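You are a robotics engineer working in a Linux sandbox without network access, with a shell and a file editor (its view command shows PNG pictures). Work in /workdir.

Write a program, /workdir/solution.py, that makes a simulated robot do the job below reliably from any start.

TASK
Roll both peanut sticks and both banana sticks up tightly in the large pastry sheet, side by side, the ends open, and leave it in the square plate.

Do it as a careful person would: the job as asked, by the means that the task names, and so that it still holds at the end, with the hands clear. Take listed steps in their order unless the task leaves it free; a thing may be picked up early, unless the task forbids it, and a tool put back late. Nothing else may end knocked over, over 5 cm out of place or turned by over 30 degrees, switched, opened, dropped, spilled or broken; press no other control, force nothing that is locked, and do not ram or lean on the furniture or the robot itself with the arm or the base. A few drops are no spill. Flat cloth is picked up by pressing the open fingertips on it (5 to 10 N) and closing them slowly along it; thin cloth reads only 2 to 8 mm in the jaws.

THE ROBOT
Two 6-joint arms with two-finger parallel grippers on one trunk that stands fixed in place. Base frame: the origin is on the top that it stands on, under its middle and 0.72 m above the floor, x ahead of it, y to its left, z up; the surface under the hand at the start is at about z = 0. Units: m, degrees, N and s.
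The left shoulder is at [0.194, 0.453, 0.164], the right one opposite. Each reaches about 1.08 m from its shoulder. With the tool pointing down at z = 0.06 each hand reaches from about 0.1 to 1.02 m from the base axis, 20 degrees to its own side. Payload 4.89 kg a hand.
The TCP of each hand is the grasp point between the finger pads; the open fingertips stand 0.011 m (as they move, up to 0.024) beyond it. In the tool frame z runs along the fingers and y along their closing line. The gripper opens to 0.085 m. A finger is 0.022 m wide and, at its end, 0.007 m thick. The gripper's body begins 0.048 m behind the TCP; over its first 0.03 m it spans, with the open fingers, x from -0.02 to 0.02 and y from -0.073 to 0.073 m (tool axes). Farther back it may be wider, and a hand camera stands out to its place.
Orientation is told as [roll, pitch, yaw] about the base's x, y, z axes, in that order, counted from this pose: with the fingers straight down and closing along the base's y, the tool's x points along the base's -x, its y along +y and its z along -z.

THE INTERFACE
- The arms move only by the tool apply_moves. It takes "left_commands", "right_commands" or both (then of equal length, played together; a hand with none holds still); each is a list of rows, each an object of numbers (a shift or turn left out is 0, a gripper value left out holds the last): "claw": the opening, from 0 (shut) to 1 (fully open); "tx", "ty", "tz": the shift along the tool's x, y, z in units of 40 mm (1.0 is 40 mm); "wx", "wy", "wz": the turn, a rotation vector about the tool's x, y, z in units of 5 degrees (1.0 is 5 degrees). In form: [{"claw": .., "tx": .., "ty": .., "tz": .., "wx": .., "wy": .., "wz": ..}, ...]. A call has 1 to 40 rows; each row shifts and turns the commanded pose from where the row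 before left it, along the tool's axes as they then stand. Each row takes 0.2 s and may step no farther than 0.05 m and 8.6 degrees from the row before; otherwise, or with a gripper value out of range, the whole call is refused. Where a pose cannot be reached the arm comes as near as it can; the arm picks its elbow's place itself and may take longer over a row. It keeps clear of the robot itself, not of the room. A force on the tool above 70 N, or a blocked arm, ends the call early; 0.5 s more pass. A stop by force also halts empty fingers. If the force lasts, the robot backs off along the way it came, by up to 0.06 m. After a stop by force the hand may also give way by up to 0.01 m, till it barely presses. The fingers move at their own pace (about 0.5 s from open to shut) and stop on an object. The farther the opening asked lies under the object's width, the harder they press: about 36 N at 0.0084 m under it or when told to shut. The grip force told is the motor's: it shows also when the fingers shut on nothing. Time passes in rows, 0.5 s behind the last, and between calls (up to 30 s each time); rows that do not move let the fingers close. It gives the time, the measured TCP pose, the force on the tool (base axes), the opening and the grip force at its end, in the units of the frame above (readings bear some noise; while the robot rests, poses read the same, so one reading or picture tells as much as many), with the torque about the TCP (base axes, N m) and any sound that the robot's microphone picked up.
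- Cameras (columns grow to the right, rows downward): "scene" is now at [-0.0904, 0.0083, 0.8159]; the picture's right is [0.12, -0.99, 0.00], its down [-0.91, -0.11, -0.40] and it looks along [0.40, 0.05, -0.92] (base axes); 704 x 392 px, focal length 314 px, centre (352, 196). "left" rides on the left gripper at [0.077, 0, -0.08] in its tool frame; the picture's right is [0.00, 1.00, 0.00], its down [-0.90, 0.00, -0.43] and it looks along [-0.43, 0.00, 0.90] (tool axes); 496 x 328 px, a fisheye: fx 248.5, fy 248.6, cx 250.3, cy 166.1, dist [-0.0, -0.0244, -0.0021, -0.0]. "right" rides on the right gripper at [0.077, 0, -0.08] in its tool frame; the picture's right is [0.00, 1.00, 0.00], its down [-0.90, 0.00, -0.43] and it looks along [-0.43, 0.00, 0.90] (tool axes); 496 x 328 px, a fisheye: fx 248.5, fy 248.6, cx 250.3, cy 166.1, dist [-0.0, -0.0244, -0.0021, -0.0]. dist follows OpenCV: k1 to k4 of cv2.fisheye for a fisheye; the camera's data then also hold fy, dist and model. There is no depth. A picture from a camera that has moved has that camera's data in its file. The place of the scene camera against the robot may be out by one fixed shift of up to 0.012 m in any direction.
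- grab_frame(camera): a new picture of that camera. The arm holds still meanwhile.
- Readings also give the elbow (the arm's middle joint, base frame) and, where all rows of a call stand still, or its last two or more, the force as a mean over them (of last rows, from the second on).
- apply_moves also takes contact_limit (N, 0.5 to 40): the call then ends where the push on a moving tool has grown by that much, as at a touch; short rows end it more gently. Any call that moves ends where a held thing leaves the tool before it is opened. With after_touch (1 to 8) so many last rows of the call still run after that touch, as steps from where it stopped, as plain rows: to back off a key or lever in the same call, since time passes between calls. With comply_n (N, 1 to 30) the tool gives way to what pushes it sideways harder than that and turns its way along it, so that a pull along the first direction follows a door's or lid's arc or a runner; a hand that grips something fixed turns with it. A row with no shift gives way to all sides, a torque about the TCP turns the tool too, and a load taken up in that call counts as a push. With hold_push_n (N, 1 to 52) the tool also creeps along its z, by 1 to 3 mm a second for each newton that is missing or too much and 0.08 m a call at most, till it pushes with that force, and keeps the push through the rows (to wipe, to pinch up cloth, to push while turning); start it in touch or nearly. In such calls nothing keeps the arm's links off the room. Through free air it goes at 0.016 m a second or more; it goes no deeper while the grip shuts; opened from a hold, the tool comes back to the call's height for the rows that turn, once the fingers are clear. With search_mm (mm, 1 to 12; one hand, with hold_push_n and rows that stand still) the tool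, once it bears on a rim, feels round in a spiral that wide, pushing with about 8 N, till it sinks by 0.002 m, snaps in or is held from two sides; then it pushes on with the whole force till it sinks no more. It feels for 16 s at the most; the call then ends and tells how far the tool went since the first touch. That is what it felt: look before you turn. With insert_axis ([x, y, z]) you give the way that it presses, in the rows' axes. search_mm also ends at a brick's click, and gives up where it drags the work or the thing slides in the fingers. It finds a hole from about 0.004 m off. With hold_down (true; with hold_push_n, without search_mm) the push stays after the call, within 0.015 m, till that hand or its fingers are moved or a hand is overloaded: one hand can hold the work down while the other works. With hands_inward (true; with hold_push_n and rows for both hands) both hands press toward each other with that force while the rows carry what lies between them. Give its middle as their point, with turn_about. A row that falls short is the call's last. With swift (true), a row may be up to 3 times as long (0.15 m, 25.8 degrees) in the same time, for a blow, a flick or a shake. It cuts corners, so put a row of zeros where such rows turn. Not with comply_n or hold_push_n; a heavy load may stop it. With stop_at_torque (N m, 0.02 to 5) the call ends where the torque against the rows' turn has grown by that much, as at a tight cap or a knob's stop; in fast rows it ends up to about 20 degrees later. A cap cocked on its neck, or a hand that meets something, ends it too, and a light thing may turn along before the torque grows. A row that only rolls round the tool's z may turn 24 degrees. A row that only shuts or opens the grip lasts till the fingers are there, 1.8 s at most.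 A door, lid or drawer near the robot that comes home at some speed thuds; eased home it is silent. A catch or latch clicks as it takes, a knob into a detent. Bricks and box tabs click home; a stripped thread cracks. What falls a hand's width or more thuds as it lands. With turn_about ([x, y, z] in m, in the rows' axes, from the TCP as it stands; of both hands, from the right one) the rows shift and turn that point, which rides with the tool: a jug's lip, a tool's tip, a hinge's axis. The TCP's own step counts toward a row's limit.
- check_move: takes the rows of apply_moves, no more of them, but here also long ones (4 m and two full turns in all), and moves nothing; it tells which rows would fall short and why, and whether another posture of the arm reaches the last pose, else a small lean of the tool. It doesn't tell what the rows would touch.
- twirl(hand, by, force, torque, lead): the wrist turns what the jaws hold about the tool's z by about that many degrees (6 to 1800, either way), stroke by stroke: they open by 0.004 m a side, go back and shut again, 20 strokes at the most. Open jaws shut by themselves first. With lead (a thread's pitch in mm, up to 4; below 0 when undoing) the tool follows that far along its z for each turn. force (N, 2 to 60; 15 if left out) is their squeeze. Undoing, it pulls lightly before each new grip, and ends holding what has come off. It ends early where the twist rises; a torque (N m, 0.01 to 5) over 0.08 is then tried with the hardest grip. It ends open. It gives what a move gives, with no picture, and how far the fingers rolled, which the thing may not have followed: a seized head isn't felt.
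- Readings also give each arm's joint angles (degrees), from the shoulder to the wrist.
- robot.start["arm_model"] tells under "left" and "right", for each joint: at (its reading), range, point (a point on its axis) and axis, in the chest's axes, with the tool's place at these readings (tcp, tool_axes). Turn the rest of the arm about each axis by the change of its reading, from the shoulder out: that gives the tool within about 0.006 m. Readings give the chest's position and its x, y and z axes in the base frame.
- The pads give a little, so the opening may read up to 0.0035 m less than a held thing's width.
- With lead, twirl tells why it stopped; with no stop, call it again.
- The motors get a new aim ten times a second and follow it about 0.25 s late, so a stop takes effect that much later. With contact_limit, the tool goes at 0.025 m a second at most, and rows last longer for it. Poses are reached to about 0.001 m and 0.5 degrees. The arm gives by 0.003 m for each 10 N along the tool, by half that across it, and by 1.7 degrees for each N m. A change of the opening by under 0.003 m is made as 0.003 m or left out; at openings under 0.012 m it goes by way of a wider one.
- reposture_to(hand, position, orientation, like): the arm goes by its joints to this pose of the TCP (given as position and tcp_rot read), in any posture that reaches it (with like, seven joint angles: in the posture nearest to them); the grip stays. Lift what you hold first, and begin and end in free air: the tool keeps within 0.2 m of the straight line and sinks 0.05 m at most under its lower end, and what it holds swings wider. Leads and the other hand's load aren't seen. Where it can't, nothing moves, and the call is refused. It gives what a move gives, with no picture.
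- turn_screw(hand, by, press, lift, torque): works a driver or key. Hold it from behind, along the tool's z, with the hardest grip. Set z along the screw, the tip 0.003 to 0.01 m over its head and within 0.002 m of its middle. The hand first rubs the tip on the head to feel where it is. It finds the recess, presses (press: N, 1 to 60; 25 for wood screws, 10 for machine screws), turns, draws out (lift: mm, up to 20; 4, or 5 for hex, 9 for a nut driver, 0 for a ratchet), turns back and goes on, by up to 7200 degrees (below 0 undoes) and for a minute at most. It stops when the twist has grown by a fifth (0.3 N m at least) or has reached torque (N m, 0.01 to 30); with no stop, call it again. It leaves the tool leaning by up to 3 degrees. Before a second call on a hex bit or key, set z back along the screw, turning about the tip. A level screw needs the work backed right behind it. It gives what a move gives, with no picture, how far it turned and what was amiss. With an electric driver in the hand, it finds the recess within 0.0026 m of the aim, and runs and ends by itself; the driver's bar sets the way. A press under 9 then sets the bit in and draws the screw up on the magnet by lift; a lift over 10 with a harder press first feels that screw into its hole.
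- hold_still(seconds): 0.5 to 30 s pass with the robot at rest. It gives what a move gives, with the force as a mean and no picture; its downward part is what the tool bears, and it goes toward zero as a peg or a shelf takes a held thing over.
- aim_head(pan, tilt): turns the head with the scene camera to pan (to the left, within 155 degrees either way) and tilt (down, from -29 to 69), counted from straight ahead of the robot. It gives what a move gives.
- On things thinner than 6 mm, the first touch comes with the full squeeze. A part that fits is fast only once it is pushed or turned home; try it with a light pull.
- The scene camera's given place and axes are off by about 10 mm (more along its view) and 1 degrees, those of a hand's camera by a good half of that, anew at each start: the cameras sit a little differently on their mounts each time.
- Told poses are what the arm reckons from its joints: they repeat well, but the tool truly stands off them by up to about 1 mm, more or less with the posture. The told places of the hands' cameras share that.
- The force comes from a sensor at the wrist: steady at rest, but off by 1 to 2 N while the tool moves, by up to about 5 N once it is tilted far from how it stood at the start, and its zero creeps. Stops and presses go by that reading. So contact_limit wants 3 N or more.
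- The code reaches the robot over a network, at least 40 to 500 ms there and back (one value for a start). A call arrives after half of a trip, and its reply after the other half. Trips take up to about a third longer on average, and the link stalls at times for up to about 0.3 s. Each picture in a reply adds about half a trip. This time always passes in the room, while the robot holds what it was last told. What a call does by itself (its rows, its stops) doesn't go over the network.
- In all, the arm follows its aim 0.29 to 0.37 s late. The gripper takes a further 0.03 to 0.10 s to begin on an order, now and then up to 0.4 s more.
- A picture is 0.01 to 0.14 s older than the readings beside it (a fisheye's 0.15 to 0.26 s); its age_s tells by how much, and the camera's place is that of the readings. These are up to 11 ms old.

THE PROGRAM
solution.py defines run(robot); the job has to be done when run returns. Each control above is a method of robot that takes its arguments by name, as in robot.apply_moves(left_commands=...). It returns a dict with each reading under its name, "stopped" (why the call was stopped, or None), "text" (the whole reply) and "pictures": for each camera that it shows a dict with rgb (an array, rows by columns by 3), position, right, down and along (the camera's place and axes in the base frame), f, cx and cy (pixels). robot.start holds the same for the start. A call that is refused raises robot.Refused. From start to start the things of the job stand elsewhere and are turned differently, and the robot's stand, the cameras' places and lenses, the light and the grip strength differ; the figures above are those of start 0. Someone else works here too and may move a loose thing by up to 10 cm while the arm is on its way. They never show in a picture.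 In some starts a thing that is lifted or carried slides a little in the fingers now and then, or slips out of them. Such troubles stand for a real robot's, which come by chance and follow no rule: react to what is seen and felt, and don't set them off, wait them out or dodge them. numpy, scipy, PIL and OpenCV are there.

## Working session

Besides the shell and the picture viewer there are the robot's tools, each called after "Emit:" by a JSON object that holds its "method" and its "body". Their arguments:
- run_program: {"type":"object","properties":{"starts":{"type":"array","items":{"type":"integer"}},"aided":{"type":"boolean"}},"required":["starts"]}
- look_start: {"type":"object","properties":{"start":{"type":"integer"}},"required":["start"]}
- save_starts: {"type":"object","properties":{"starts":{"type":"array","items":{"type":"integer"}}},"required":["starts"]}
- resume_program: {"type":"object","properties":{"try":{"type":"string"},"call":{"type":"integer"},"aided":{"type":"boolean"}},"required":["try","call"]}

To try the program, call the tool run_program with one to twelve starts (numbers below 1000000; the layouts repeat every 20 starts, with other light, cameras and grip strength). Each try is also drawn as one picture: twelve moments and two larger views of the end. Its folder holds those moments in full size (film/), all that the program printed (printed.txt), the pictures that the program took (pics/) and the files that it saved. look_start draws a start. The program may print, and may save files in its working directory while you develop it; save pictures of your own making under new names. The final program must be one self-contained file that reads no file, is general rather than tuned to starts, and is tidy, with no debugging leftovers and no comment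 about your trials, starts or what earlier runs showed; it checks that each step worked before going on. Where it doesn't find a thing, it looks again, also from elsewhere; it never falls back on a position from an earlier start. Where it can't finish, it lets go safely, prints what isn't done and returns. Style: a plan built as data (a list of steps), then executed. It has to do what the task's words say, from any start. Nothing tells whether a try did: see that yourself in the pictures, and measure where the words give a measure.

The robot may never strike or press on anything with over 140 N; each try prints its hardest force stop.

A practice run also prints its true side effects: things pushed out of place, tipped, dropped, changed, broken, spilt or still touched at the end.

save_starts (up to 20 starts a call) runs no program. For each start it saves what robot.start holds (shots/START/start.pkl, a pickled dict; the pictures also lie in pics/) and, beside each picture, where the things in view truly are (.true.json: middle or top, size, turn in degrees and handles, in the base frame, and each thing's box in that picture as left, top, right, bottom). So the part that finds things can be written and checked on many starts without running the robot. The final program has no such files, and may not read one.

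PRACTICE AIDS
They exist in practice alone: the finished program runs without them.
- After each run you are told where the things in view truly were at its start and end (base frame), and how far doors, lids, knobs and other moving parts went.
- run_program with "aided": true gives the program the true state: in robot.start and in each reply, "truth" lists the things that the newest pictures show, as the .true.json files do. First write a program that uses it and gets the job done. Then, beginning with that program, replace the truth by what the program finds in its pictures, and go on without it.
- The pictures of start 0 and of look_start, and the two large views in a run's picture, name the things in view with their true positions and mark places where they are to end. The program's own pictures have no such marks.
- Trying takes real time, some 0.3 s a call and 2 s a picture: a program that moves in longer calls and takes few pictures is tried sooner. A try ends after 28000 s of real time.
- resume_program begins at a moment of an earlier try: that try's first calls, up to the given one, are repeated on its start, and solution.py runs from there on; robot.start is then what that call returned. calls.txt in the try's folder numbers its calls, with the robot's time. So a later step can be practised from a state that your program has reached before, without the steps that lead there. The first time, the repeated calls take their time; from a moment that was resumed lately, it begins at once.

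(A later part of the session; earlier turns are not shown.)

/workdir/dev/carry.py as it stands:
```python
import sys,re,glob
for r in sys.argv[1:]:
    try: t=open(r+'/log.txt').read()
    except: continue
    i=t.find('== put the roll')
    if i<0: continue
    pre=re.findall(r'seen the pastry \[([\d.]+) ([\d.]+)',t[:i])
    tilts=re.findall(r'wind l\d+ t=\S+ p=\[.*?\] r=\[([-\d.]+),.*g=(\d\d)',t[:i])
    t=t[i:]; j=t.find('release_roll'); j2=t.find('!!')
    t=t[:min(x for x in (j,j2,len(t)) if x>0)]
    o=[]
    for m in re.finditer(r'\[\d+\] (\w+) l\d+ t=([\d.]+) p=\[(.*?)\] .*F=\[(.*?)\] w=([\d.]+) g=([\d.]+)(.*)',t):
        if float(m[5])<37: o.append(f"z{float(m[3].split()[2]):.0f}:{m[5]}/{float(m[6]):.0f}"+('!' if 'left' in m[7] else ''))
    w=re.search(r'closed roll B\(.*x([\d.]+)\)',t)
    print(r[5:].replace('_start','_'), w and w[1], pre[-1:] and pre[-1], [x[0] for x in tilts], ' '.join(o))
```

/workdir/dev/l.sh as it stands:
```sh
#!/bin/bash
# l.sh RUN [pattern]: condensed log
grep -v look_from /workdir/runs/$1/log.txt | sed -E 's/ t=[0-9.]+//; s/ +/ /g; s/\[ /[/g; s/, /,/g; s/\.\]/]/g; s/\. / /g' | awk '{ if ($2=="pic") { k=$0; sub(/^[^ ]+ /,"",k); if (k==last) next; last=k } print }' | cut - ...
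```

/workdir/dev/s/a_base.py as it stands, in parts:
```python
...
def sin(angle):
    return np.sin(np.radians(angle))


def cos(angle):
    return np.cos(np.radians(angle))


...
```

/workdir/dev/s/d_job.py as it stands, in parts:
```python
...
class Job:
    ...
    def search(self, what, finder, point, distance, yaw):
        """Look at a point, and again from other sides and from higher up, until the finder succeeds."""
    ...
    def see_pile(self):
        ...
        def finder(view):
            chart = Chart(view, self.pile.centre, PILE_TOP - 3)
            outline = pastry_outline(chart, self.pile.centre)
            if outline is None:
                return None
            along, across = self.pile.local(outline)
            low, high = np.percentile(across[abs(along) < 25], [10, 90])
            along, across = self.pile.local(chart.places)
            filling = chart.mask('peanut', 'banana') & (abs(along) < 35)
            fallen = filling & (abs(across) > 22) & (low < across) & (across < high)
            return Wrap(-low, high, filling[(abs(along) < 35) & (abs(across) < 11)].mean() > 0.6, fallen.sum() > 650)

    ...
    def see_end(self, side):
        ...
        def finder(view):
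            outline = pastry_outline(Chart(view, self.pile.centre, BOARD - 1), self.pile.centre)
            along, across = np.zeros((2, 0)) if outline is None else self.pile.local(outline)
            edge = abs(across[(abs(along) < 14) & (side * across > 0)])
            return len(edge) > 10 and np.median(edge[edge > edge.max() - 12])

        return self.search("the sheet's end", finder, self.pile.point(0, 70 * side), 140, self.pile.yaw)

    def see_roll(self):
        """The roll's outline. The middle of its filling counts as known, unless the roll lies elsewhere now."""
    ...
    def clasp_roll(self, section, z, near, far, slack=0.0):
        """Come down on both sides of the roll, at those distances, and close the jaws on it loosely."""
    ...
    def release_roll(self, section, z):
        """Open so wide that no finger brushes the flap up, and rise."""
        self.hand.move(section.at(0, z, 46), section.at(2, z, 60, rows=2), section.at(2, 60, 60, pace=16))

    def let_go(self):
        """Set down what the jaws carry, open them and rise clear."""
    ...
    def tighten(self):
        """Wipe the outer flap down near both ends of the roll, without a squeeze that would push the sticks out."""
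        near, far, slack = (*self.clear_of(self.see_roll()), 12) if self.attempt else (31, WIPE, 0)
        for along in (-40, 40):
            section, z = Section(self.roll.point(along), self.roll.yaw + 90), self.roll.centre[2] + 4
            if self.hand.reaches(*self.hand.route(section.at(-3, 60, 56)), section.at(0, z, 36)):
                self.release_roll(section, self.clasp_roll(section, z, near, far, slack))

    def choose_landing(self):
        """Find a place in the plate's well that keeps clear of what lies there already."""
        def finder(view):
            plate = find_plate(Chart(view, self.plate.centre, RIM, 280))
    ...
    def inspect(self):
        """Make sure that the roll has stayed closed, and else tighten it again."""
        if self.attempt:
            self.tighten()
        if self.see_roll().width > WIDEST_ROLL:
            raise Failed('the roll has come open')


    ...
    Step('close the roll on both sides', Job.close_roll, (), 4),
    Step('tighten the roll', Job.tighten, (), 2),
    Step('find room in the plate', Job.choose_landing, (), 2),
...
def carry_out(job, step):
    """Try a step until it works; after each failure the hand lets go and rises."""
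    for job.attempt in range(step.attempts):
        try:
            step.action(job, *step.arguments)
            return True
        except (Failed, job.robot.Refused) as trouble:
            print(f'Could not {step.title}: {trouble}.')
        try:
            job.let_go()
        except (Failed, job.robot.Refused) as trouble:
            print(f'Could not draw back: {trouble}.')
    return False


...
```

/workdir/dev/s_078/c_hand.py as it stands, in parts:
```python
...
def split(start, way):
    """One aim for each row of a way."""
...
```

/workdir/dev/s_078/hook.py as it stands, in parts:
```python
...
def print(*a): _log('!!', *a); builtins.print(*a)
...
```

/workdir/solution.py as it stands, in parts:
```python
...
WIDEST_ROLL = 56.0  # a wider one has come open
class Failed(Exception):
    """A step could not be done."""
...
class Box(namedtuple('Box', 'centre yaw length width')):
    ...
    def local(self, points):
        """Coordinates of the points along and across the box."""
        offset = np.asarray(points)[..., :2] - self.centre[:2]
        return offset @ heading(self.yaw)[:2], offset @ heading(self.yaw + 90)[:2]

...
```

View /tmp/e.png

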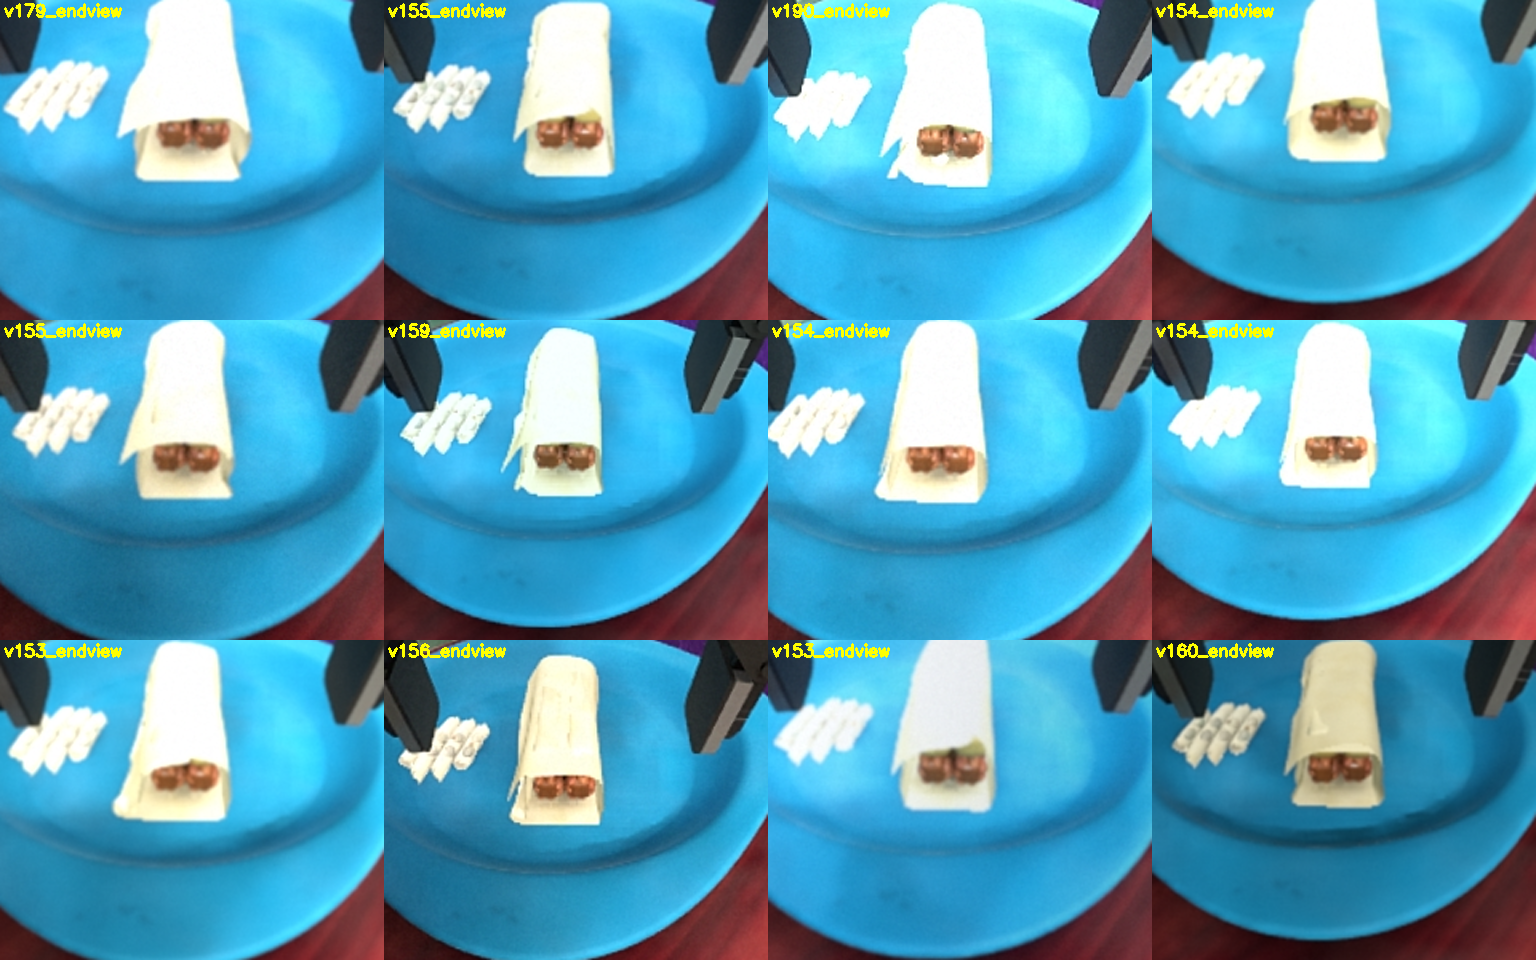

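```bash
cd /workdir && dev/l.sh 084_start1002 150 | sed -n 1,120p
```

```text
== bring the arms into position call 0
[2] take_position r23 p=[-172.9 -257.1 339.4] r=[0.1,0.0,-20.0] F=[0.2,0.2,0.4] w=85.2 g=0.0 
[3] take_position l11 p=[379.7 250.1 260.1] r=[0.1,0.1,0.0] F=[-0.1,0.6,0.2] w=85.2 g=0.1 
== find the board and the plate call 3
[6] pic
 seen the board [B(242.0,2.0,8 y0.0 202.0x200.0) 1.01]
 mount [-0.8 5.5 2.9 -0 -0.1 -0.1] B(248.0,0.3,8 y-0.2 203.1x199.0) B(476.6,-212.7,4 y2.7 266.2x266.2) warmth 1.01
== find the sticks call 18
 places {'banana': array([249.4,183.1,4 ]),'peanut': array([244.8,264.7,4 ])}
== lay the sheet across the board call 21
 seen the sheet [B(248.4,0.5,8 y-0.3 203.1x199.0) B(251.0,0.6,8 y-0.2 200.0x122.6) False False]
[25] drag_sheet l15 p=[255.9 -6.7 29.4] r=[0.0,0.0,-90.4] F=[0.2,0.6,4.1] w=50.4 g=0.7 
[26] drag_sheet l15 p=[256 -6.8 29.4] r=[0.0,0.1,5.8] F=[-0.1,0.4,5.8] w=50.4 g=0.8 
[27] drag_sheet l3 p=[255.3 -6.3 67.7] r=[-0.1,0.0,6.8] F=[-0.3,-0.3,-0.2] w=50.4 g=0.0 
 seen the sheet [B(248.6,0.6,8 y-0.4 203.1x199.0) B(250.8,-15.2,8 y93.5 196.9x122.9) False False]
== crimp a lip into the hanging end call 30
[31] scoop l7 p=[257 -117 34.8] r=[20.3,-0.3,3.3] F=[-0.9,-1.1,0.3] w=23.7 g=0.0 
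[32] scoop l15 p=[257 -115 35.3] r=[35.3,-0.2,3.2] F=[-0.5,-0.8,0.8] w=1.5 g=29.9 
[33] crimp_lip l11 p=[256.2 -98 32.8] r=[-0.1,-0.2,3.4] F=[-0.1,-0.2,2.7] w=1.5 g=29.9 
[34] crimp_lip l7 p=[256.2 -97.8 83.4] r=[-0.1,-0.2,3.4] F=[-0.2,-0.7,-0.5] w=26.1 g=0.1 
 seen the sheet [B(248.4,0.5,8 y-0.2 203.1x199.0) B(251.8,-14.0,8 y93.6 184.9x123.1) True False]
== turn the sheet round call 37
 seen the sheet [B(248.7,0.5,8 y-0.3 203.1x199.0) B(251.8,-14.2,8 y273.4 185.1x122.6) False True]
[41] drag_sheet l7 p=[250.7 -10.7 29.2] r=[0.1,-0.3,3.1] F=[-0.8,0.9,5.4] w=50.4 g=0.6 
[42] drag_sheet l24 p=[250.7 -11.4 29.4] r=[0.1,0.3,173.5] F=[0.0,-1.5,5.6] w=50.4 g=0.9 
[43] drag_sheet l3 p=[250.2 -9.2 67.8] r=[-0.1,-0.2,173.0] F=[-0.2,-0.7,-0.7] w=50.1 g=0.1 
 seen the sheet [B(248.3,0.5,8 y-0.2 203.1x199.0) B(258.6,-7.3,8 y105.4 178.5x122.8) False True]
[47] drag_sheet l7 p=[256.8 -1 29.5] r=[0.1,0.0,15.1] F=[-1.0,0.5,4.6] w=50.4 g=0.7 
[48] drag_sheet l6 p=[248.8 -13.2 29.1] r=[0.3,-0.1,-3.4] F=[1.1,5.0,7.0] w=51.3 g=2.2 
[49] drag_sheet l3 p=[247.4 -15.6 61 ] r=[0.0,0.1,-3.4] F=[-0.4,-0.5,-0.5] w=50.1 g=0.1 stopped in row 3 (left hand): the held thing left the tool; th
 seen the sheet [B(248.3,0.3,8 y-0.3 203.1x199.0) B(249.9,-17.5,8 y89.3 178.1x123.3) False True]
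[53] smooth_sheet l7 p=[250.7 24.4 27.3] r=[-0.1,0.2,-0.8] F=[-1.5,1.2,4.8] w=60.3 g=0.3 
[54] smooth_sheet l8 p=[250.8 28.8 23.8] r=[-0.5,0.1,-0.8] F=[-0.7,-4.5,5.5] w=73.2 g=3.0 
[55] smooth_sheet l3 p=[250.2 31.8 55.8] r=[0.2,-0.1,-0.8] F=[-0.3,-0.6,-0.8] w=72.0 g=0.1 stopped in row 3 (left hand): the held thing left the tool;
 seen the sheet [B(248.5,0.6,8 y-0.4 203.1x199.0) B(249.9,-13.3,8 y89.1 183.1x122.7) False True]
[59] drag_sheet l15 p=[249 -67.1 29.6] r=[0.0,0.1,-90.8] F=[0.0,-0.4,3.4] w=50.1 g=0.3 
[60] drag_sheet l6 p=[248.7 -74.3 29.3] r=[-0.1,0.3,-90.9] F=[-0.7,7.0,8.9] w=50.4 g=0.9 
[61] drag_sheet l3 p=[249.1 -76.1 68.3] r=[-0.2,-0.4,-90.8] F=[-0.1,0.0,-0.7] w=50.1 g=0.0 
 seen the sheet [B(248.3,0.6,8 y-0.3 203.1x199.0) B(249.7,-15.5,8 y89.0 183.9x122.8) False True]
[65] drag_sheet l15 p=[248.5 -68.7 29.5] r=[-0.1,0.1,-91.1] F=[-0.1,0.6,4.6] w=50.1 g=0.4 
[66] drag_sheet l6 p=[248.6 -73.3 29.4] r=[-0.1,0.4,-91.2] F=[-0.1,7.1,8.9] w=50.4 g=1.1 
[67] drag_sheet l3 p=[248.5 -75.7 67.7] r=[-0.3,-0.2,-90.7] F=[0.2,-0.5,-0.6] w=50.1 g=0.1 
 seen the sheet [B(248.3,0.7,8 y-0.3 203.1x199.0) B(249.2,-18.4,8 y89.5 182.1x123.0) False True]
[71] smooth_sheet l7 p=[250.5 25.5 27.2] r=[0.1,-0.1,-0.7] F=[-1.6,1.5,4.7] w=60.3 g=1.2 
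[72] smooth_sheet l6 p=[250.3 29.8 25.2] r=[-0.1,0.0,-0.7] F=[-1.3,1.7,8.2] w=69.3 g=2.5 
[73] smooth_sheet l3 p=[249.5 29.3 64 ] r=[-0.2,0.0,-0.7] F=[0.5,0.1,-0.8] w=68.1 g=0.0 
 seen the sheet [B(248.6,0.4,8 y-0.2 203.1x199.0) B(249.1,-11.3,8 y89.4 181.9x121.3) False True]
[77] drag_sheet l15 p=[248.4 -64.7 29.6] r=[-0.3,0.0,-90.5] F=[0.1,-0.1,2.2] w=50.4 g=0.3 
[78] drag_sheet l6 p=[248.1 -74.9 29.3] r=[-0.2,0.2,-90.4] F=[-0.4,5.5,6.0] w=50.4 g=0.6 
[79] drag_sheet l3 p=[248.1 -76.9 68.2] r=[0.3,0.0,-90.4] F=[-0.4,0.3,-0.7] w=50.4 g=0.1 
 seen the sheet [B(248.2,0.5,8 y-0.2 203.1x199.0) B(250.5,-16.5,8 y88.6 182.0x123.0) False True]
[83] drag_sheet l15 p=[249.7 -69.7 29.4] r=[0.0,0.1,-91.2] F=[0.9,0.9,4.9] w=50.4 g=0.8 
[84] drag_sheet l6 p=[249.4 -73.9 29.3] r=[0.0,0.3,-91.4] F=[0.4,5.3,6.3] w=50.7 g=1.0 
[85] drag_sheet l3 p=[248.7 -77.3 68.6] r=[-0.1,-0.2,-91.0] F=[-0.2,0.0,-1.1] w=50.4 g=0.1 
 seen the sheet [B(248.4,0.5,8 y-0.4 203.1x199.0) B(249.9,-19.2,8 y88.3 183.2x123.0) False True]
== lay the peanut sticks on the sheet call 88
 seen a peanut stick [B(246.8,245.2,4 y3.5 90.1x13.3) B(244.7,285.6,4 y3.5 90.4x13.3)]
[93] shift_sticks l4 p=[244.2 266.1 47.8] r=[0.5,20.0,4.0] F=[-0.4,-0.1,0.2] w=66.3 g=0.1 
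[94] descend l5 p=[244.2 266.3 26.3] r=[0.5,19.9,4.0] F=[-0.4,-0.1,0.5] w=66.3 g=0.0 
[95] shift_sticks l8 p=[246.4 265.6 31.8] r=[0.0,20.2,3.3] F=[-0.3,-0.1,-0.2] w=35.1 g=0.0 
[96] squeeze l2 p=[246.4 265.6 31.8] r=[0.0,20.2,3.3] F=[-0.4,-0.2,-0.3] w=32.4 g=3.1 
[97] try_lift l2 p=[246.6 265.5 39.2] r=[0.0,20.1,3.3] F=[-0.9,0.0,-1.1] w=32.4 g=3.5 
[98] shift_sticks l10 p=[250.4 -7.9 77.6] r=[0.2,20.0,-1.9] F=[-0.5,0.1,-0.9] w=32.4 g=3.1 
[99] descend l8 p=[250.4 -7.7 38.1] r=[-0.1,19.9,-1.9] F=[-0.3,-0.1,-0.4] w=32.4 g=3.5 
[100] shift_sticks l7 p=[250.5 -7.7 87.4] r=[-0.1,19.9,-1.9] F=[-0.8,-0.1,-0.3] w=38.4 g=0.0 
 seen a peanut stick [B(249.7,0.1,9 y-1.6 90.9x15.2) B(248.9,-15.2,9 y-2.0 91.1x15.2)]
== lay the banana sticks on them call 103
 seen a banana stick [B(251.4,163.5,4 y3.1 89.6x14.5) B(248.8,204.0,4 y3.2 90.7x14.7)]
[108] shift_sticks l5 p=[249.4 183.9 48.1] r=[-0.2,20.0,3.1] F=[-0.3,-0.3,0.3] w=66.3 g=0.0 
[109] descend l5 p=[249.2 184 26.4] r=[-0.2,19.9,3.1] F=[-0.3,-0.1,0.2] w=66.3 g=0.0 
[110] shift_sticks l8 p=[251.2 183.6 32.2] r=[0.1,20.3,3.2] F=[-0.4,-0.1,-0.2] w=33.9 g=0.2 
[111] squeeze l2 p=[251.2 183.6 32.2] r=[0.1,20.3,3.2] F=[-0.3,-0.1,0.2] w=31.2 g=3.4 
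[112] try_lift l2 p=[251.4 183.7 39.7] r=[0.1,20.3,3.2] F=[-0.1,0.0,-1.0] w=31.2 g=3.7 
[113] shift_sticks l9 p=[251.4 -8 92.5] r=[0.3,20.0,-1.7] F=[0.0,0.2,-0.7] w=31.2 g=2.7 
[114] descend l8 p=[251.4 -7.4 53.5] r=[0.1,20.0,-1.7] F=[-0.3,0.1,-0.3] w=31.2 g=2.9 
[115] shift_sticks l7 p=[251.2 -7.5 102.4] r=[0.1,19.9,-1.7] F=[-0.9,0.1,-0.5] w=38.1 g=0.1 
 seen a banana stick [B(249.2,-0.0,25 y-0.2 91.8x17.5) B(248.6,-17.2,25 y-1.5 91.1x17.4)]
== press the sticks together call 124
[125] press_pile l3 p=[251 -7.4 71.7] r=[0.0,0.0,-2.1] F=[0.0,0.1,-0.4] w=45.3 g=0.0 
[126] descend l8 p=[250.9 -7.6 34 ] r=[0.0,0.0,-2.0] F=[0.2,-0.3,0.0] w=45.3 g=0.0 
[127] press_pile l2 p=[250 -7 33.9] r=[0.0,0.0,-1.5] F=[-0.2,-0.2,-0.5] w=36.3 g=0.1 
[128] press_pile l3 p=[251 -7.7 34.9] r=[0.0,0.0,-1.5] F=[-0.1,-0.2,-1.5] w=32.4 g=2.5 
[129] press_pile l7 p=[250.2 -7.7 83.2] r=[0.0,0.0,-2.0] F=[0.5,0.3,-0.8] w=39.3 g=0.0 
== wind the inner flap round the sticks call 129
 seen the sheet's end 76.71
[133] pinch_lip l11 p=[253 69.2 35.3] r=[0.2,-0.1,-1.6] F=[0.3,0.0,0.0] w=0.9 g=29.9 
[135] wind l15 p=[250.3 -42.2 58.8] r=[59.8,-0.3,-1.8] F=[-1.1,-0.9,0.8] w=0.3 g=29.0 
[136] wind l12 p=[248.6 -30.6 99.2] r=[0.3,0.1,-1.3] F=[-0.3,-0.2,-1.3] w=14.4 g=0.1 
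 seen the pastry [89.47 21.28 False False]
== wind the outer flap round them call 139
 seen the sheet's end 103.15
[143] scoop l6 p=[246.3 -114.5 35.1] r=[20.1,0.0,-1.8] F=[-0.7,-0.3,-0.3] w=24.0 g=0.0 
[144] scoop l15 p=[247.7 -111.9 35.2] r=[34.7,0.0,-1.8] F=[-0.4,-0.2,0.0] w=1.5 g=29.9 
[145] check<wind left hand would fall short: row 13 (row 13: the arm would meet the robot's body; short by 0.009 m and 8.0 degrees; no clear postur
[146] check<wind left hand would fall short: row 12 (row 12: the arm would meet the robot's body; short by 0.004 m and 3.0 degrees; no clear postur
[148] wind l15 p=[251.1 33.2 64.3] r=[-44.7,-0.2,-1.7] F=[0.5,1.0,0.3] w=1.5 g=29.9 
[149] wind l10 p=[250.8 26 99 ] r=[0.0,0.1,-1.4] F=[-0.2,0.0,-0.6] w=14.1 g=0.0 
 seen the pastry [24.75 27.60 False False]
== close the roll on both sides call 152
 seen the pastry [25.17 27.59 False False]
== tighten the roll call 155
[157] clasp_roll l4 p=[210.2 -9.6 67.4] r=[-0.1,0.1,-1.9] F=[0.2,0.4,0.0] w=56.1 g=0.2 
[158] descend l8 p=[210.5 -9.5 32 ] r=[-0.1,0.1,-1.9] F=[0.3,-0.1,0.1] w=56.1 g=0.1 
[159] clasp_roll l5 p=[209.8 -6.8 34.6] r=[-0.1,0.1,-1.9] F=[0.2,-0.3,-0.4] w=38.4 g=0.4 
[160] release_roll l6 p=[210.3 -4.7 79 ] r=[-0.1,0.1,-1.9] F=[-0.3,0.5,-0.9] w=60.0 g=0.1 
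[162] clasp_roll l4 p=[290.4 -12.5 67.4] r=[-0.1,0.1,-1.9] F=[-0.4,-0.1,-0.3] w=56.1 g=0.1 
[163] descend l8 p=[290.2 -12.8 31.3] r=[-0.1,0.1,-1.9] F=[-0.4,-0.4,-0.2] w=56.1 g=0.0 
[164] clasp_roll l5 p=[290.8 -8.4 34.9] r=[0.2,-0.1,-1.9] F=[-0.3,0.2,-0.8] w=36.9 g=0.8 
[165] release_roll l6 p=[290.5 -6.4 79.5] r=[0.2,-0.1,-1.9] F=[0.1,-0.1,-0.8] w=60.9 g=0.1 
== find room in the plate call 165
 seen the plate [B(475.9,-200.6,4 y2.3 268.9x268.9) <2297>]
 landing B(472.7,-203.6,4 y-46.6 0.0x0.0)
== put the roll in the plate call 168
 seen a closed roll B(253.3,-4.3,38 y177.2 127.1x48.2)
[172] clasp_roll l3 p=[249.7 -9.6 68.6] r=[-0.3,0.1,-1.5] F=[0.0,-0.3,-0.3] w=53.1 g=0.1 
[173] descend l8 p=[249.6 -9.4 32.9] r=[-0.3,0.1,-1.5] F=[-0.5,-0.2,0.4] w=53.1 g=0.2 
[174] clasp_roll l4 p=[250.2 -8.7 34.7] r=[-0.3,0.1,-1.5] F=[-0.3,-0.1,0.0] w=38.4 g=0.1 
[175] squeeze l2 p=[249.2 -7.9 35 ] r=[-0.3,0.1,-1.5] F=[0.1,-0.2,0.0] w=34.8 g=6.4 
[176] try_lift l2 p=[249.3 -8.1 42.7] r=[-0.3,0.1,-1.5] F=[0.1,0.1,-1.9] w=34.8 g=6.3 
[177] carry_roll l12 p=[473.1 -204.4 82.2] r=[0.1,0.0,-46.8] F=[-0.6,-0.1,-1.1] w=34.8 g=6.7 
```

```bash
cd /workdir && grep -n "seen the sheet \|==" runs/084_start1000/log.txt | cut -c1-170; python3 dev/lips.py runs/084_* | cut -c1-220; python3 dev/carry.py runs/084_* | cut -c1-220
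```

```text
1:== bring the arms into position call 0
4:== find the board and the plate call 3
17:== find the sticks call 18
21:== lay the sheet across the board call 21
24:    seen the sheet [B(182.0,62.6,8 y7.0 203.9x200.2) B(181.3,62.8,8 y7.1 205.8x124.3) False False]
30:    seen the sheet [B(182.0,62.6,8 y7.1 203.9x200.2) B(182.9,50.3,8 y95.7 198.1x124.2) False False]
31:== crimp a lip into the hanging end call 30
38:    seen the sheet [B(182.0,62.4,8 y7.0 203.9x200.2) B(182.9,53.5,8 y96.1 190.5x124.4) True False]
39:== turn the sheet round call 37
42:    seen the sheet [B(181.9,62.3,8 y7.0 203.9x200.2) B(182.5,53.5,8 y275.9 190.7x123.7) False True]
48:    seen the sheet [B(181.9,62.4,8 y7.1 203.9x200.2) B(182.2,58.3,8 y99.0 193.0x124.1) False True]
54:    seen the sheet [B(181.9,62.3,8 y7.1 203.9x200.2) B(183.3,56.4,8 y99.0 192.3x124.2) False True]
60:    seen the sheet [B(181.9,62.0,8 y7.1 203.9x200.2) B(183.6,54.6,8 y98.9 192.4x124.0) False True]
66:    seen the sheet [B(182.0,62.1,8 y7.0 203.9x200.2) B(184.0,52.8,8 y99.3 191.9x124.2) False True]
72:    seen the sheet [B(182.3,62.3,8 y7.1 203.9x200.2) B(185.0,49.9,8 y99.4 191.7x124.1) False True]
78:    seen the sheet [B(182.1,62.2,8 y7.1 203.9x200.2) B(185.7,48.4,8 y99.3 191.7x124.1) False True]
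79:== lay the peanut sticks on the sheet call 76
97:== lay the banana sticks on them call 94
112:== press the sticks together call 109
118:== wind the inner flap round the sticks call 114
128:== wind the outer flap round them call 124
145:== close the roll on both sides call 141
149:== tighten the roll call 144
158:== find room in the plate call 154
163:== put the roll in the plate call 157
180:== leave the roll tightly closed call 173
084_1000 | oh11.3 e-1 sc1.7 cr1.7 loss-7.2 L190 | (oh10 L192) end82 pi1.7 wi1.7 | OUT sc1.1 wi1.1
084_1001 | oh13.0 e-3 sc1.7 cr1.7 loss-8.8 L188 | (oh11 L190) end80 pi1.7 wi1.7 | OUT sc1.2 wi1.2
084_1002 | oh14.7 e4 sc1.5 cr1.5 loss-7.3 L185 | (oh12 L183) end77 pi0.9 wi0.3 | OUT sc1.5 wi1.5
084_1003 | oh12.9 e-0 sc1.8 cr1.8 loss-6.7 L191 | (oh13 L190) end80 pi1.8 wi1.8 | OUT sc1.8 wi1.0
084_1005 | oh12.7 e4 sc1.6 cr1.6 loss-6.9 L191 | (oh12 L191) end82 pi1.6 wi1.6 | OUT sc1.3 wi1.3
084_1006 | oh12.1 e-2 sc1.6 cr1.6 loss-9.3 L186 | (oh12 L190) end81 pi1.6 wi1.6 | OUT sc1.6 wi1.6
084_1007 | oh11.1 e-6 sc1.6 cr1.6 loss-7.7 L190 | (oh9 L192) end81 pi1.6 wi1.6 | OUT sc1.6 wi1.6
084_1009 | oh11.2 e-2 sc1.1 cr1.1 loss-6.4 L192 | (oh11 L193) end82 pi1.5 wi1.1 | OUT sc1.1 wi1.1
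084_1010 | oh12.7 e3 sc1.8 cr1.8 loss-4.3 L193 | (oh13 L194) end84 pi1.8 wi1.8 | OUT sc1.8 wi1.8
084_1011 | oh10.2 e0 sc1.6 cr1.6 loss-6.8 L191 | (oh11 L191) end82 pi1.6 wi1.2 | OUT sc1.2 wi1.2
084_1012 | oh13.1 e2 sc1.5 cr1.5 loss-7.0 L186 | (oh13 L186) end76 pi1.5 wi1.5 | OUT sc1.3 wi1.3
084_1014 | oh12.2 e4 sc1.0 cr1.0 loss-9.6 L191 | (oh12 L192) end83 pi1.0 wi1.0 | OUT sc1.0 wi1.0
084_1000 48.8 ('24.30', '26.33') ['59.8', '-20.0'] z34:34.4/6 z42:34.4/6 z83:34.4/7 z64:34.4/6 z32:34.4/7
084_1001 46.9 ('23.43', '25.79') ['60.3', '-39.0'] z36:34.8/4 z42:34.8/4 z85:34.8/4 z64:34.8/5 z33:34.8/4
084_1002 48.2 ('25.17', '27.59') ['59.8', '-44.7'] z35:34.8/6 z43:34.8/6 z82:34.8/7 z64:34.8/6 z31:34.8/6
084_1003 47.0 ('22.64', '27.36') ['59.8', '-44.8'] z35:34.7/6 z43:34.7/6 z84:34.7/7 z64:34.7/6 z32:34.7/6
084_1005 48.0 ('25.02', '25.37') ['59.8', '-38.7'] z34:34.7/6 z42:34.7/6 z82:34.7/6 z64:34.7/6 z31:34.7/6
084_1006 46.7 ('24.11', '25.76') ['60.0', '-51.8'] z35:36.4/0 z35:34.8/7 z42:34.8/6 z84:34.8/7 z64:34.8/7 z31:34.8/7
084_1007 46.1 ('22.60', '30.43') ['60.1', '-26.0'] z34:34.8/7 z43:34.8/6 z82:34.8/6 z64:34.8/6 z31:34.8/6
084_1009 46.0 ('24.80', '28.88') ['59.9', '-44.6'] z34:34.8/9 z43:34.8/9 z82:34.8/8 z64:34.8/9 z31:34.8/9
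084_1010 46.2 ('23.15', '28.52') ['60.0', '-51.9'] z34:34.7/6 z43:34.7/6 z84:34.7/7 z65:34.7/6 z31:34.7/7
084_1011 44.4 ('23.67', '30.08') ['59.6', '-33.1'] z35:35.5/0 z35:34.8/9 z42:34.8/11 z82:34.8/7 z64:34.8/6 z31:34.8/6
084_1012 45.0 ('20.49', '28.68') ['59.9', '-51.6'] z35:34.8/4 z43:34.8/5 z84:34.8/4 z64:34.8/4 z32:34.8/4
084_1014 46.0 ('22.01', '27.14') ['59.5', '-44.7'] z34:34.7/5 z42:34.7/5 z83:34.7/5 z64:34.7/5 z31:34.7/5
```

```bash
cd /workdir && cat > dev/pulls.py <<'E'
import sys,re,numpy as np
B=r'B\(([-\d.]+),([-\d.]+),\d+ y([-\d.]+) ([\d.]+)x([\d.]+)\)'
def h(y): return np.array([np.cos(np.radians(y)),np.sin(np.radians(y))])
for d in sys.argv[1:]:
    L=open(d+'/log.txt').read().split('\n'); last=None; moves=[]; out=[]
    for l in L:
        if 'seen the sheet [' in l:
            b,s=[list(map(float,m)) for m in re.findall(B,l)]
            end=np.array(s[:2])-h(s[2])*s[3]/2
            oh=-(end-np.array(b[:2]))@h(b[2]+90)-b[4]/2
            if last and len(moves)>=3 and abs(s[2]-last[1])<30:
                p=[np.array(list(map(float,re.search(r'p=\[([^\]]*)\]',m)[1].split()))) for m in moves]
                r=[eval(re.search(r'r=(\[[^\]]*\])',m)[1]) for m in moves]
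                F=[eval(re.search(r'F=(\[[^\]]*\])',m)[1]) for m in moves]
                if abs(r[1][2]-r[0][2])<1.2:
                    u=-h(s[2])
                    out.append(f"oh{last[0]:.1f} hand{(p[1]-p[0])[:2]@u:.1f}/{(p[2]-p[0])[:2]@u:.1f} got{oh-last[0]:.1f} F{abs(F[1][1]):.0f}/{F[1][2]:.0f}")
            last=(oh,s[2]); moves=[]
        elif 'drag_sheet' in l and 'p=' in l: moves.append(l)
    if out: print(d[-13:],' | '.join(out))
E
python3 dev/pulls.py runs/084_* runs/078_* runs/072_* 2>&1 | cut -c1-260; for d in runs/084_* runs/078_* runs/072_* runs/066_*; do grep -A4 "== put the roll" $d/log.txt | grep "seen a closed" | head -1 | sed 's/.*x//' | tr -d ')\n'; echo -n ' '; done
```

```text
084_start1000 oh0.5 hand12.7/13.7 got1.6 F7/12 | oh2.0 hand11.8/13.8 got1.6 F1/3 | oh3.6 hand10.1/11.4 got1.6 F5/8 | oh5.2 hand7.6/9.3 got3.1 F6/9 | oh8.3 hand4.3/6.8 got1.5 F7/11
084_start1001 oh6.5 hand6.9/8.0 got4.1 F10/14
084_start1002 oh5.9 hand7.2/9.0 got2.6 F7/9 | oh8.5 hand4.6/7.0 got2.1 F7/9 | oh3.1 hand10.2/12.2 got5.3 F6/6 | oh8.5 hand4.2/7.6 got3.3 F5/6
084_start1003 oh6.7 hand7.1/7.5 got5.8 F4/5
084_start1005 oh4.1 hand8.8/10.4 got8.0 F7/10
084_start1006 oh6.4 hand6.4/9.5 got5.3 F6/7
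084_start1009 oh7.0 hand6.5/7.9 got4.0 F2/4
084_start1010 oh5.1 hand8.5/10.3 got7.5 F6/8
084_start1011 oh4.5 hand9.9/10.3 got6.9 F4/2
084_start1012 oh0.2 hand13.5/14.8 got8.2 F6/7 | oh8.4 hand5.1/6.7 got4.5 F6/6
084_start1014 oh15.2 hand-4.2/-8.9 got-3.2 F4/6 | oh1.1 hand12.2/14.0 got6.9 F6/6 | oh8.0 hand5.5/8.1 got3.4 F4/5
/078_start900 oh4.7 hand9.4/9.6 got1.7 F0/0 | oh6.4 hand6.8/8.8 got1.9 F5/7 | oh8.3 hand5.4/5.8 got1.3 F0/2
/078_start904 oh6.8 hand7.7/7.3 got2.1 F3/10 | oh8.9 hand4.7/5.6 got3.0 F2/2
/078_start908 oh0.4 hand13.8/13.9 got3.7 F1/3 | oh4.1 hand9.6/10.4 got1.4 F0/1 | oh5.5 hand8.0/9.2 got3.6 F10/12
/078_start909 oh1.0 hand14.1/13.8 got1.6 F0/1 | oh2.6 hand10.7/12.5 got4.3 F6/7 | oh6.9 hand7.6/7.7 got2.5 F2/5
/078_start910 oh2.5 hand10.8/12.2 got4.3 F4/6 | oh6.8 hand6.0/9.1 got6.2 F6/7
/078_start913 oh3.5 hand9.4/12.3 got7.1 F5/6
/078_start915 oh8.4 hand4.2/5.7 got3.9 F5/6
/078_start916 oh1.3 hand12.3/14.2 got3.8 F6/8 | oh5.1 hand8.6/10.0 got7.1 F7/8
/078_start917 oh2.9 hand10.3/11.7 got5.0 F7/10 | oh7.9 hand5.6/6.2 got4.1 F1/2
/078_start918 oh-0.4 hand14.1/14.9 got12.1 F6/6
/078_start919 oh3.3 hand10.5/11.3 got7.5 F8/10
/072_start700 oh-201.8 hand-10.9/-10.3 got0.3 F0/3 | oh-201.5 hand-10.4/-8.9 got0.2 F2/7 | oh1.5 hand10.1/11.2 got2.4 F8/11 | oh3.9 hand7.5/9.9 got1.8 F6/8 | oh5.7 hand6.1/7.3 got2.2 F5/7
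/072_start701 oh4.1 hand7.6/7.3 got2.1 F2/4 | oh6.3 hand4.9/6.2 got2.5 F4/5 | oh8.8 hand3.5/3.2 got1.5 F1/3 | oh4.3 hand7.1/7.8 got4.5 F4/6
/072_start702 oh8.5 hand4.7/4.4 got1.9 F1/2 | oh1.8 hand10.1/11.1 got5.9 F10/11 | oh3.2 hand8.5/9.7 got6.1 F4/4
/072_start703 oh1.6 hand9.7/11.4 got7.6 F1/1 | oh2.8 hand8.4/10.8 got2.3 F5/7 | oh5.1 hand7.0/8.9 got4.0 F4/4
/072_start704 oh7.0 hand5.1/5.9 got1.4 F4/6 | oh-190.5 hand-7.2/-7.2 got2.1 F5/8 | oh-188.4 hand-4.6/-5.8 got1.2 F5/7 | oh-187.2 hand-3.2/-4.1 got1.2 F0/2 | oh-186.2 hand-4.7/-5.1 got1.7 F1/4 | oh-184.4 hand-3.2/-3.3 got0.5 F6/19
/072_start705 oh-200.9 hand-10.7/-11.9 got-0.0 F3/4 | oh3.1 hand8.6/9.7 got6.2 F4/7
/072_start706 oh6.5 hand4.7/6.5 got4.9 F5/7 | oh2.8 hand8.8/9.9 got4.9 F4/4 | oh7.7 hand4.3/5.4 got1.6 F7/10
/072_start707 oh-200.0 hand-9.8/-12.4 got-0.3 F5/7 | oh-200.3 hand-9.0/-9.5 got1.5 F6/7 | oh-198.8 hand-5.8/-6.8 got8.6 F1/2 | oh-190.2 hand-4.6/-5.4 got3.1 F2/1 | oh2.0 hand9.5/9.9 got5.0 F6/7 | oh7.0 hand4.1/6.3 got1.5 F6/8
/072_start711 oh0.8 hand11.5/11.4 got3.1 F0/2 | oh3.9 hand7.2/9.4 got1.1 F5/7 | oh5.1 hand5.7/7.6 got2.8 F6/7
/072_start712 oh4.3 hand7.5/8.1 got5.7 F7/10
/072_start714 oh1.3 hand11.0/10.2 got7.0 F0/1 | oh8.3 hand3.1/4.4 got2.1 F4/5
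48.8 46.9 48.2 47.0 48.0 46.7 46.1 46.0 46.2 44.4 45.0 46.0 45.4  46.2 43.2  42.8 44.7 43.2 45.7 42.6 41.5 43.5 44.8 44.1 44.8 45.7  45.7 44.4 44.6  46.1 52.1 42.2  44.0 97.8 44.6 46.0 50.6 49.4 43.6 46.0  45.1 44.8 
```

```bash
cd /workdir && cp -r dev/s dev/s_084 && python3 - <<'E'
p='dev/s/d_job.py'; s=open(p).read()
def rep(a,b):
    global s
    assert s.count(a)==1,(a,s.count(a)); s=s.replace(a,b)
rep("""            if outline is None:
                return None
            along, across = self.pile.local(outline)
            low, high = np.percentile(across[abs(along) < 25], [10, 90])
""","""            along, across = np.zeros((2, 0)) if outline is None else self.pile.local(outline)
            if np.sum(abs(along) < 25) < 30:
                return None
            low, high = np.percentile(across[abs(along) < 25], [10, 90])
""")
rep("""                self.release_roll(section, self.clasp_roll(section, z, near, far, slack))

    def choose""","""                self.release_roll(section, self.clasp_roll(section, z, near, far, slack))
        if self.see_roll().width > WIDEST_ROLL:
            raise Failed('the flap still stands off')

    def choose""")
rep("""            self.tighten()
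        if self.see_roll().width > WIDEST_ROLL:""","""            self.tighten()
        elif self.see_roll().width > WIDEST_ROLL:""")
rep("Job.tighten, (), 2)","Job.tighten, (), 3)")
rep("""    for job.attempt in range(step.attempts):
        try:
            step.action(job, *step.arguments)
            return True
        except (Failed, job.robot.Refused) as trouble:
""","""    troubles = (Failed, job.robot.Refused, ValueError, IndexError, cv2.error)  # the last three: a senseless picture
    for job.attempt in range(step.attempts):
        try:
            step.action(job, *step.arguments)
            return True
        except troubles as trouble:
""")
rep("""            job.let_go()
        except (Failed, job.robot.Refused) as trouble:""","""            job.let_go()
        except troubles as trouble:""")
open(p,'w').write(s)
E
dev/b.sh final; awk 'length>120' solution.py; grep -n "" solution.py | sed -n '1,10p'
```

```text
1250 ../../solution.py
1:"""Roll two peanut sticks and two banana sticks up in a pastry sheet and leave the roll in the plate.
2:
3:The left hand does the work and finds things with its own camera. It lays the sheet so that one end
4:hangs over the board's edge, crimps a lip into the other, piles the four sticks side by side across
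5:it, winds both ends round them and carries the roll to the plate.
6:
7:Lengths are in mm, angles in degrees and forces in N; places are given in the base frame.
8:"""
9:import re
10:from collections import namedtuple
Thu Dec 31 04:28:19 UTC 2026
```

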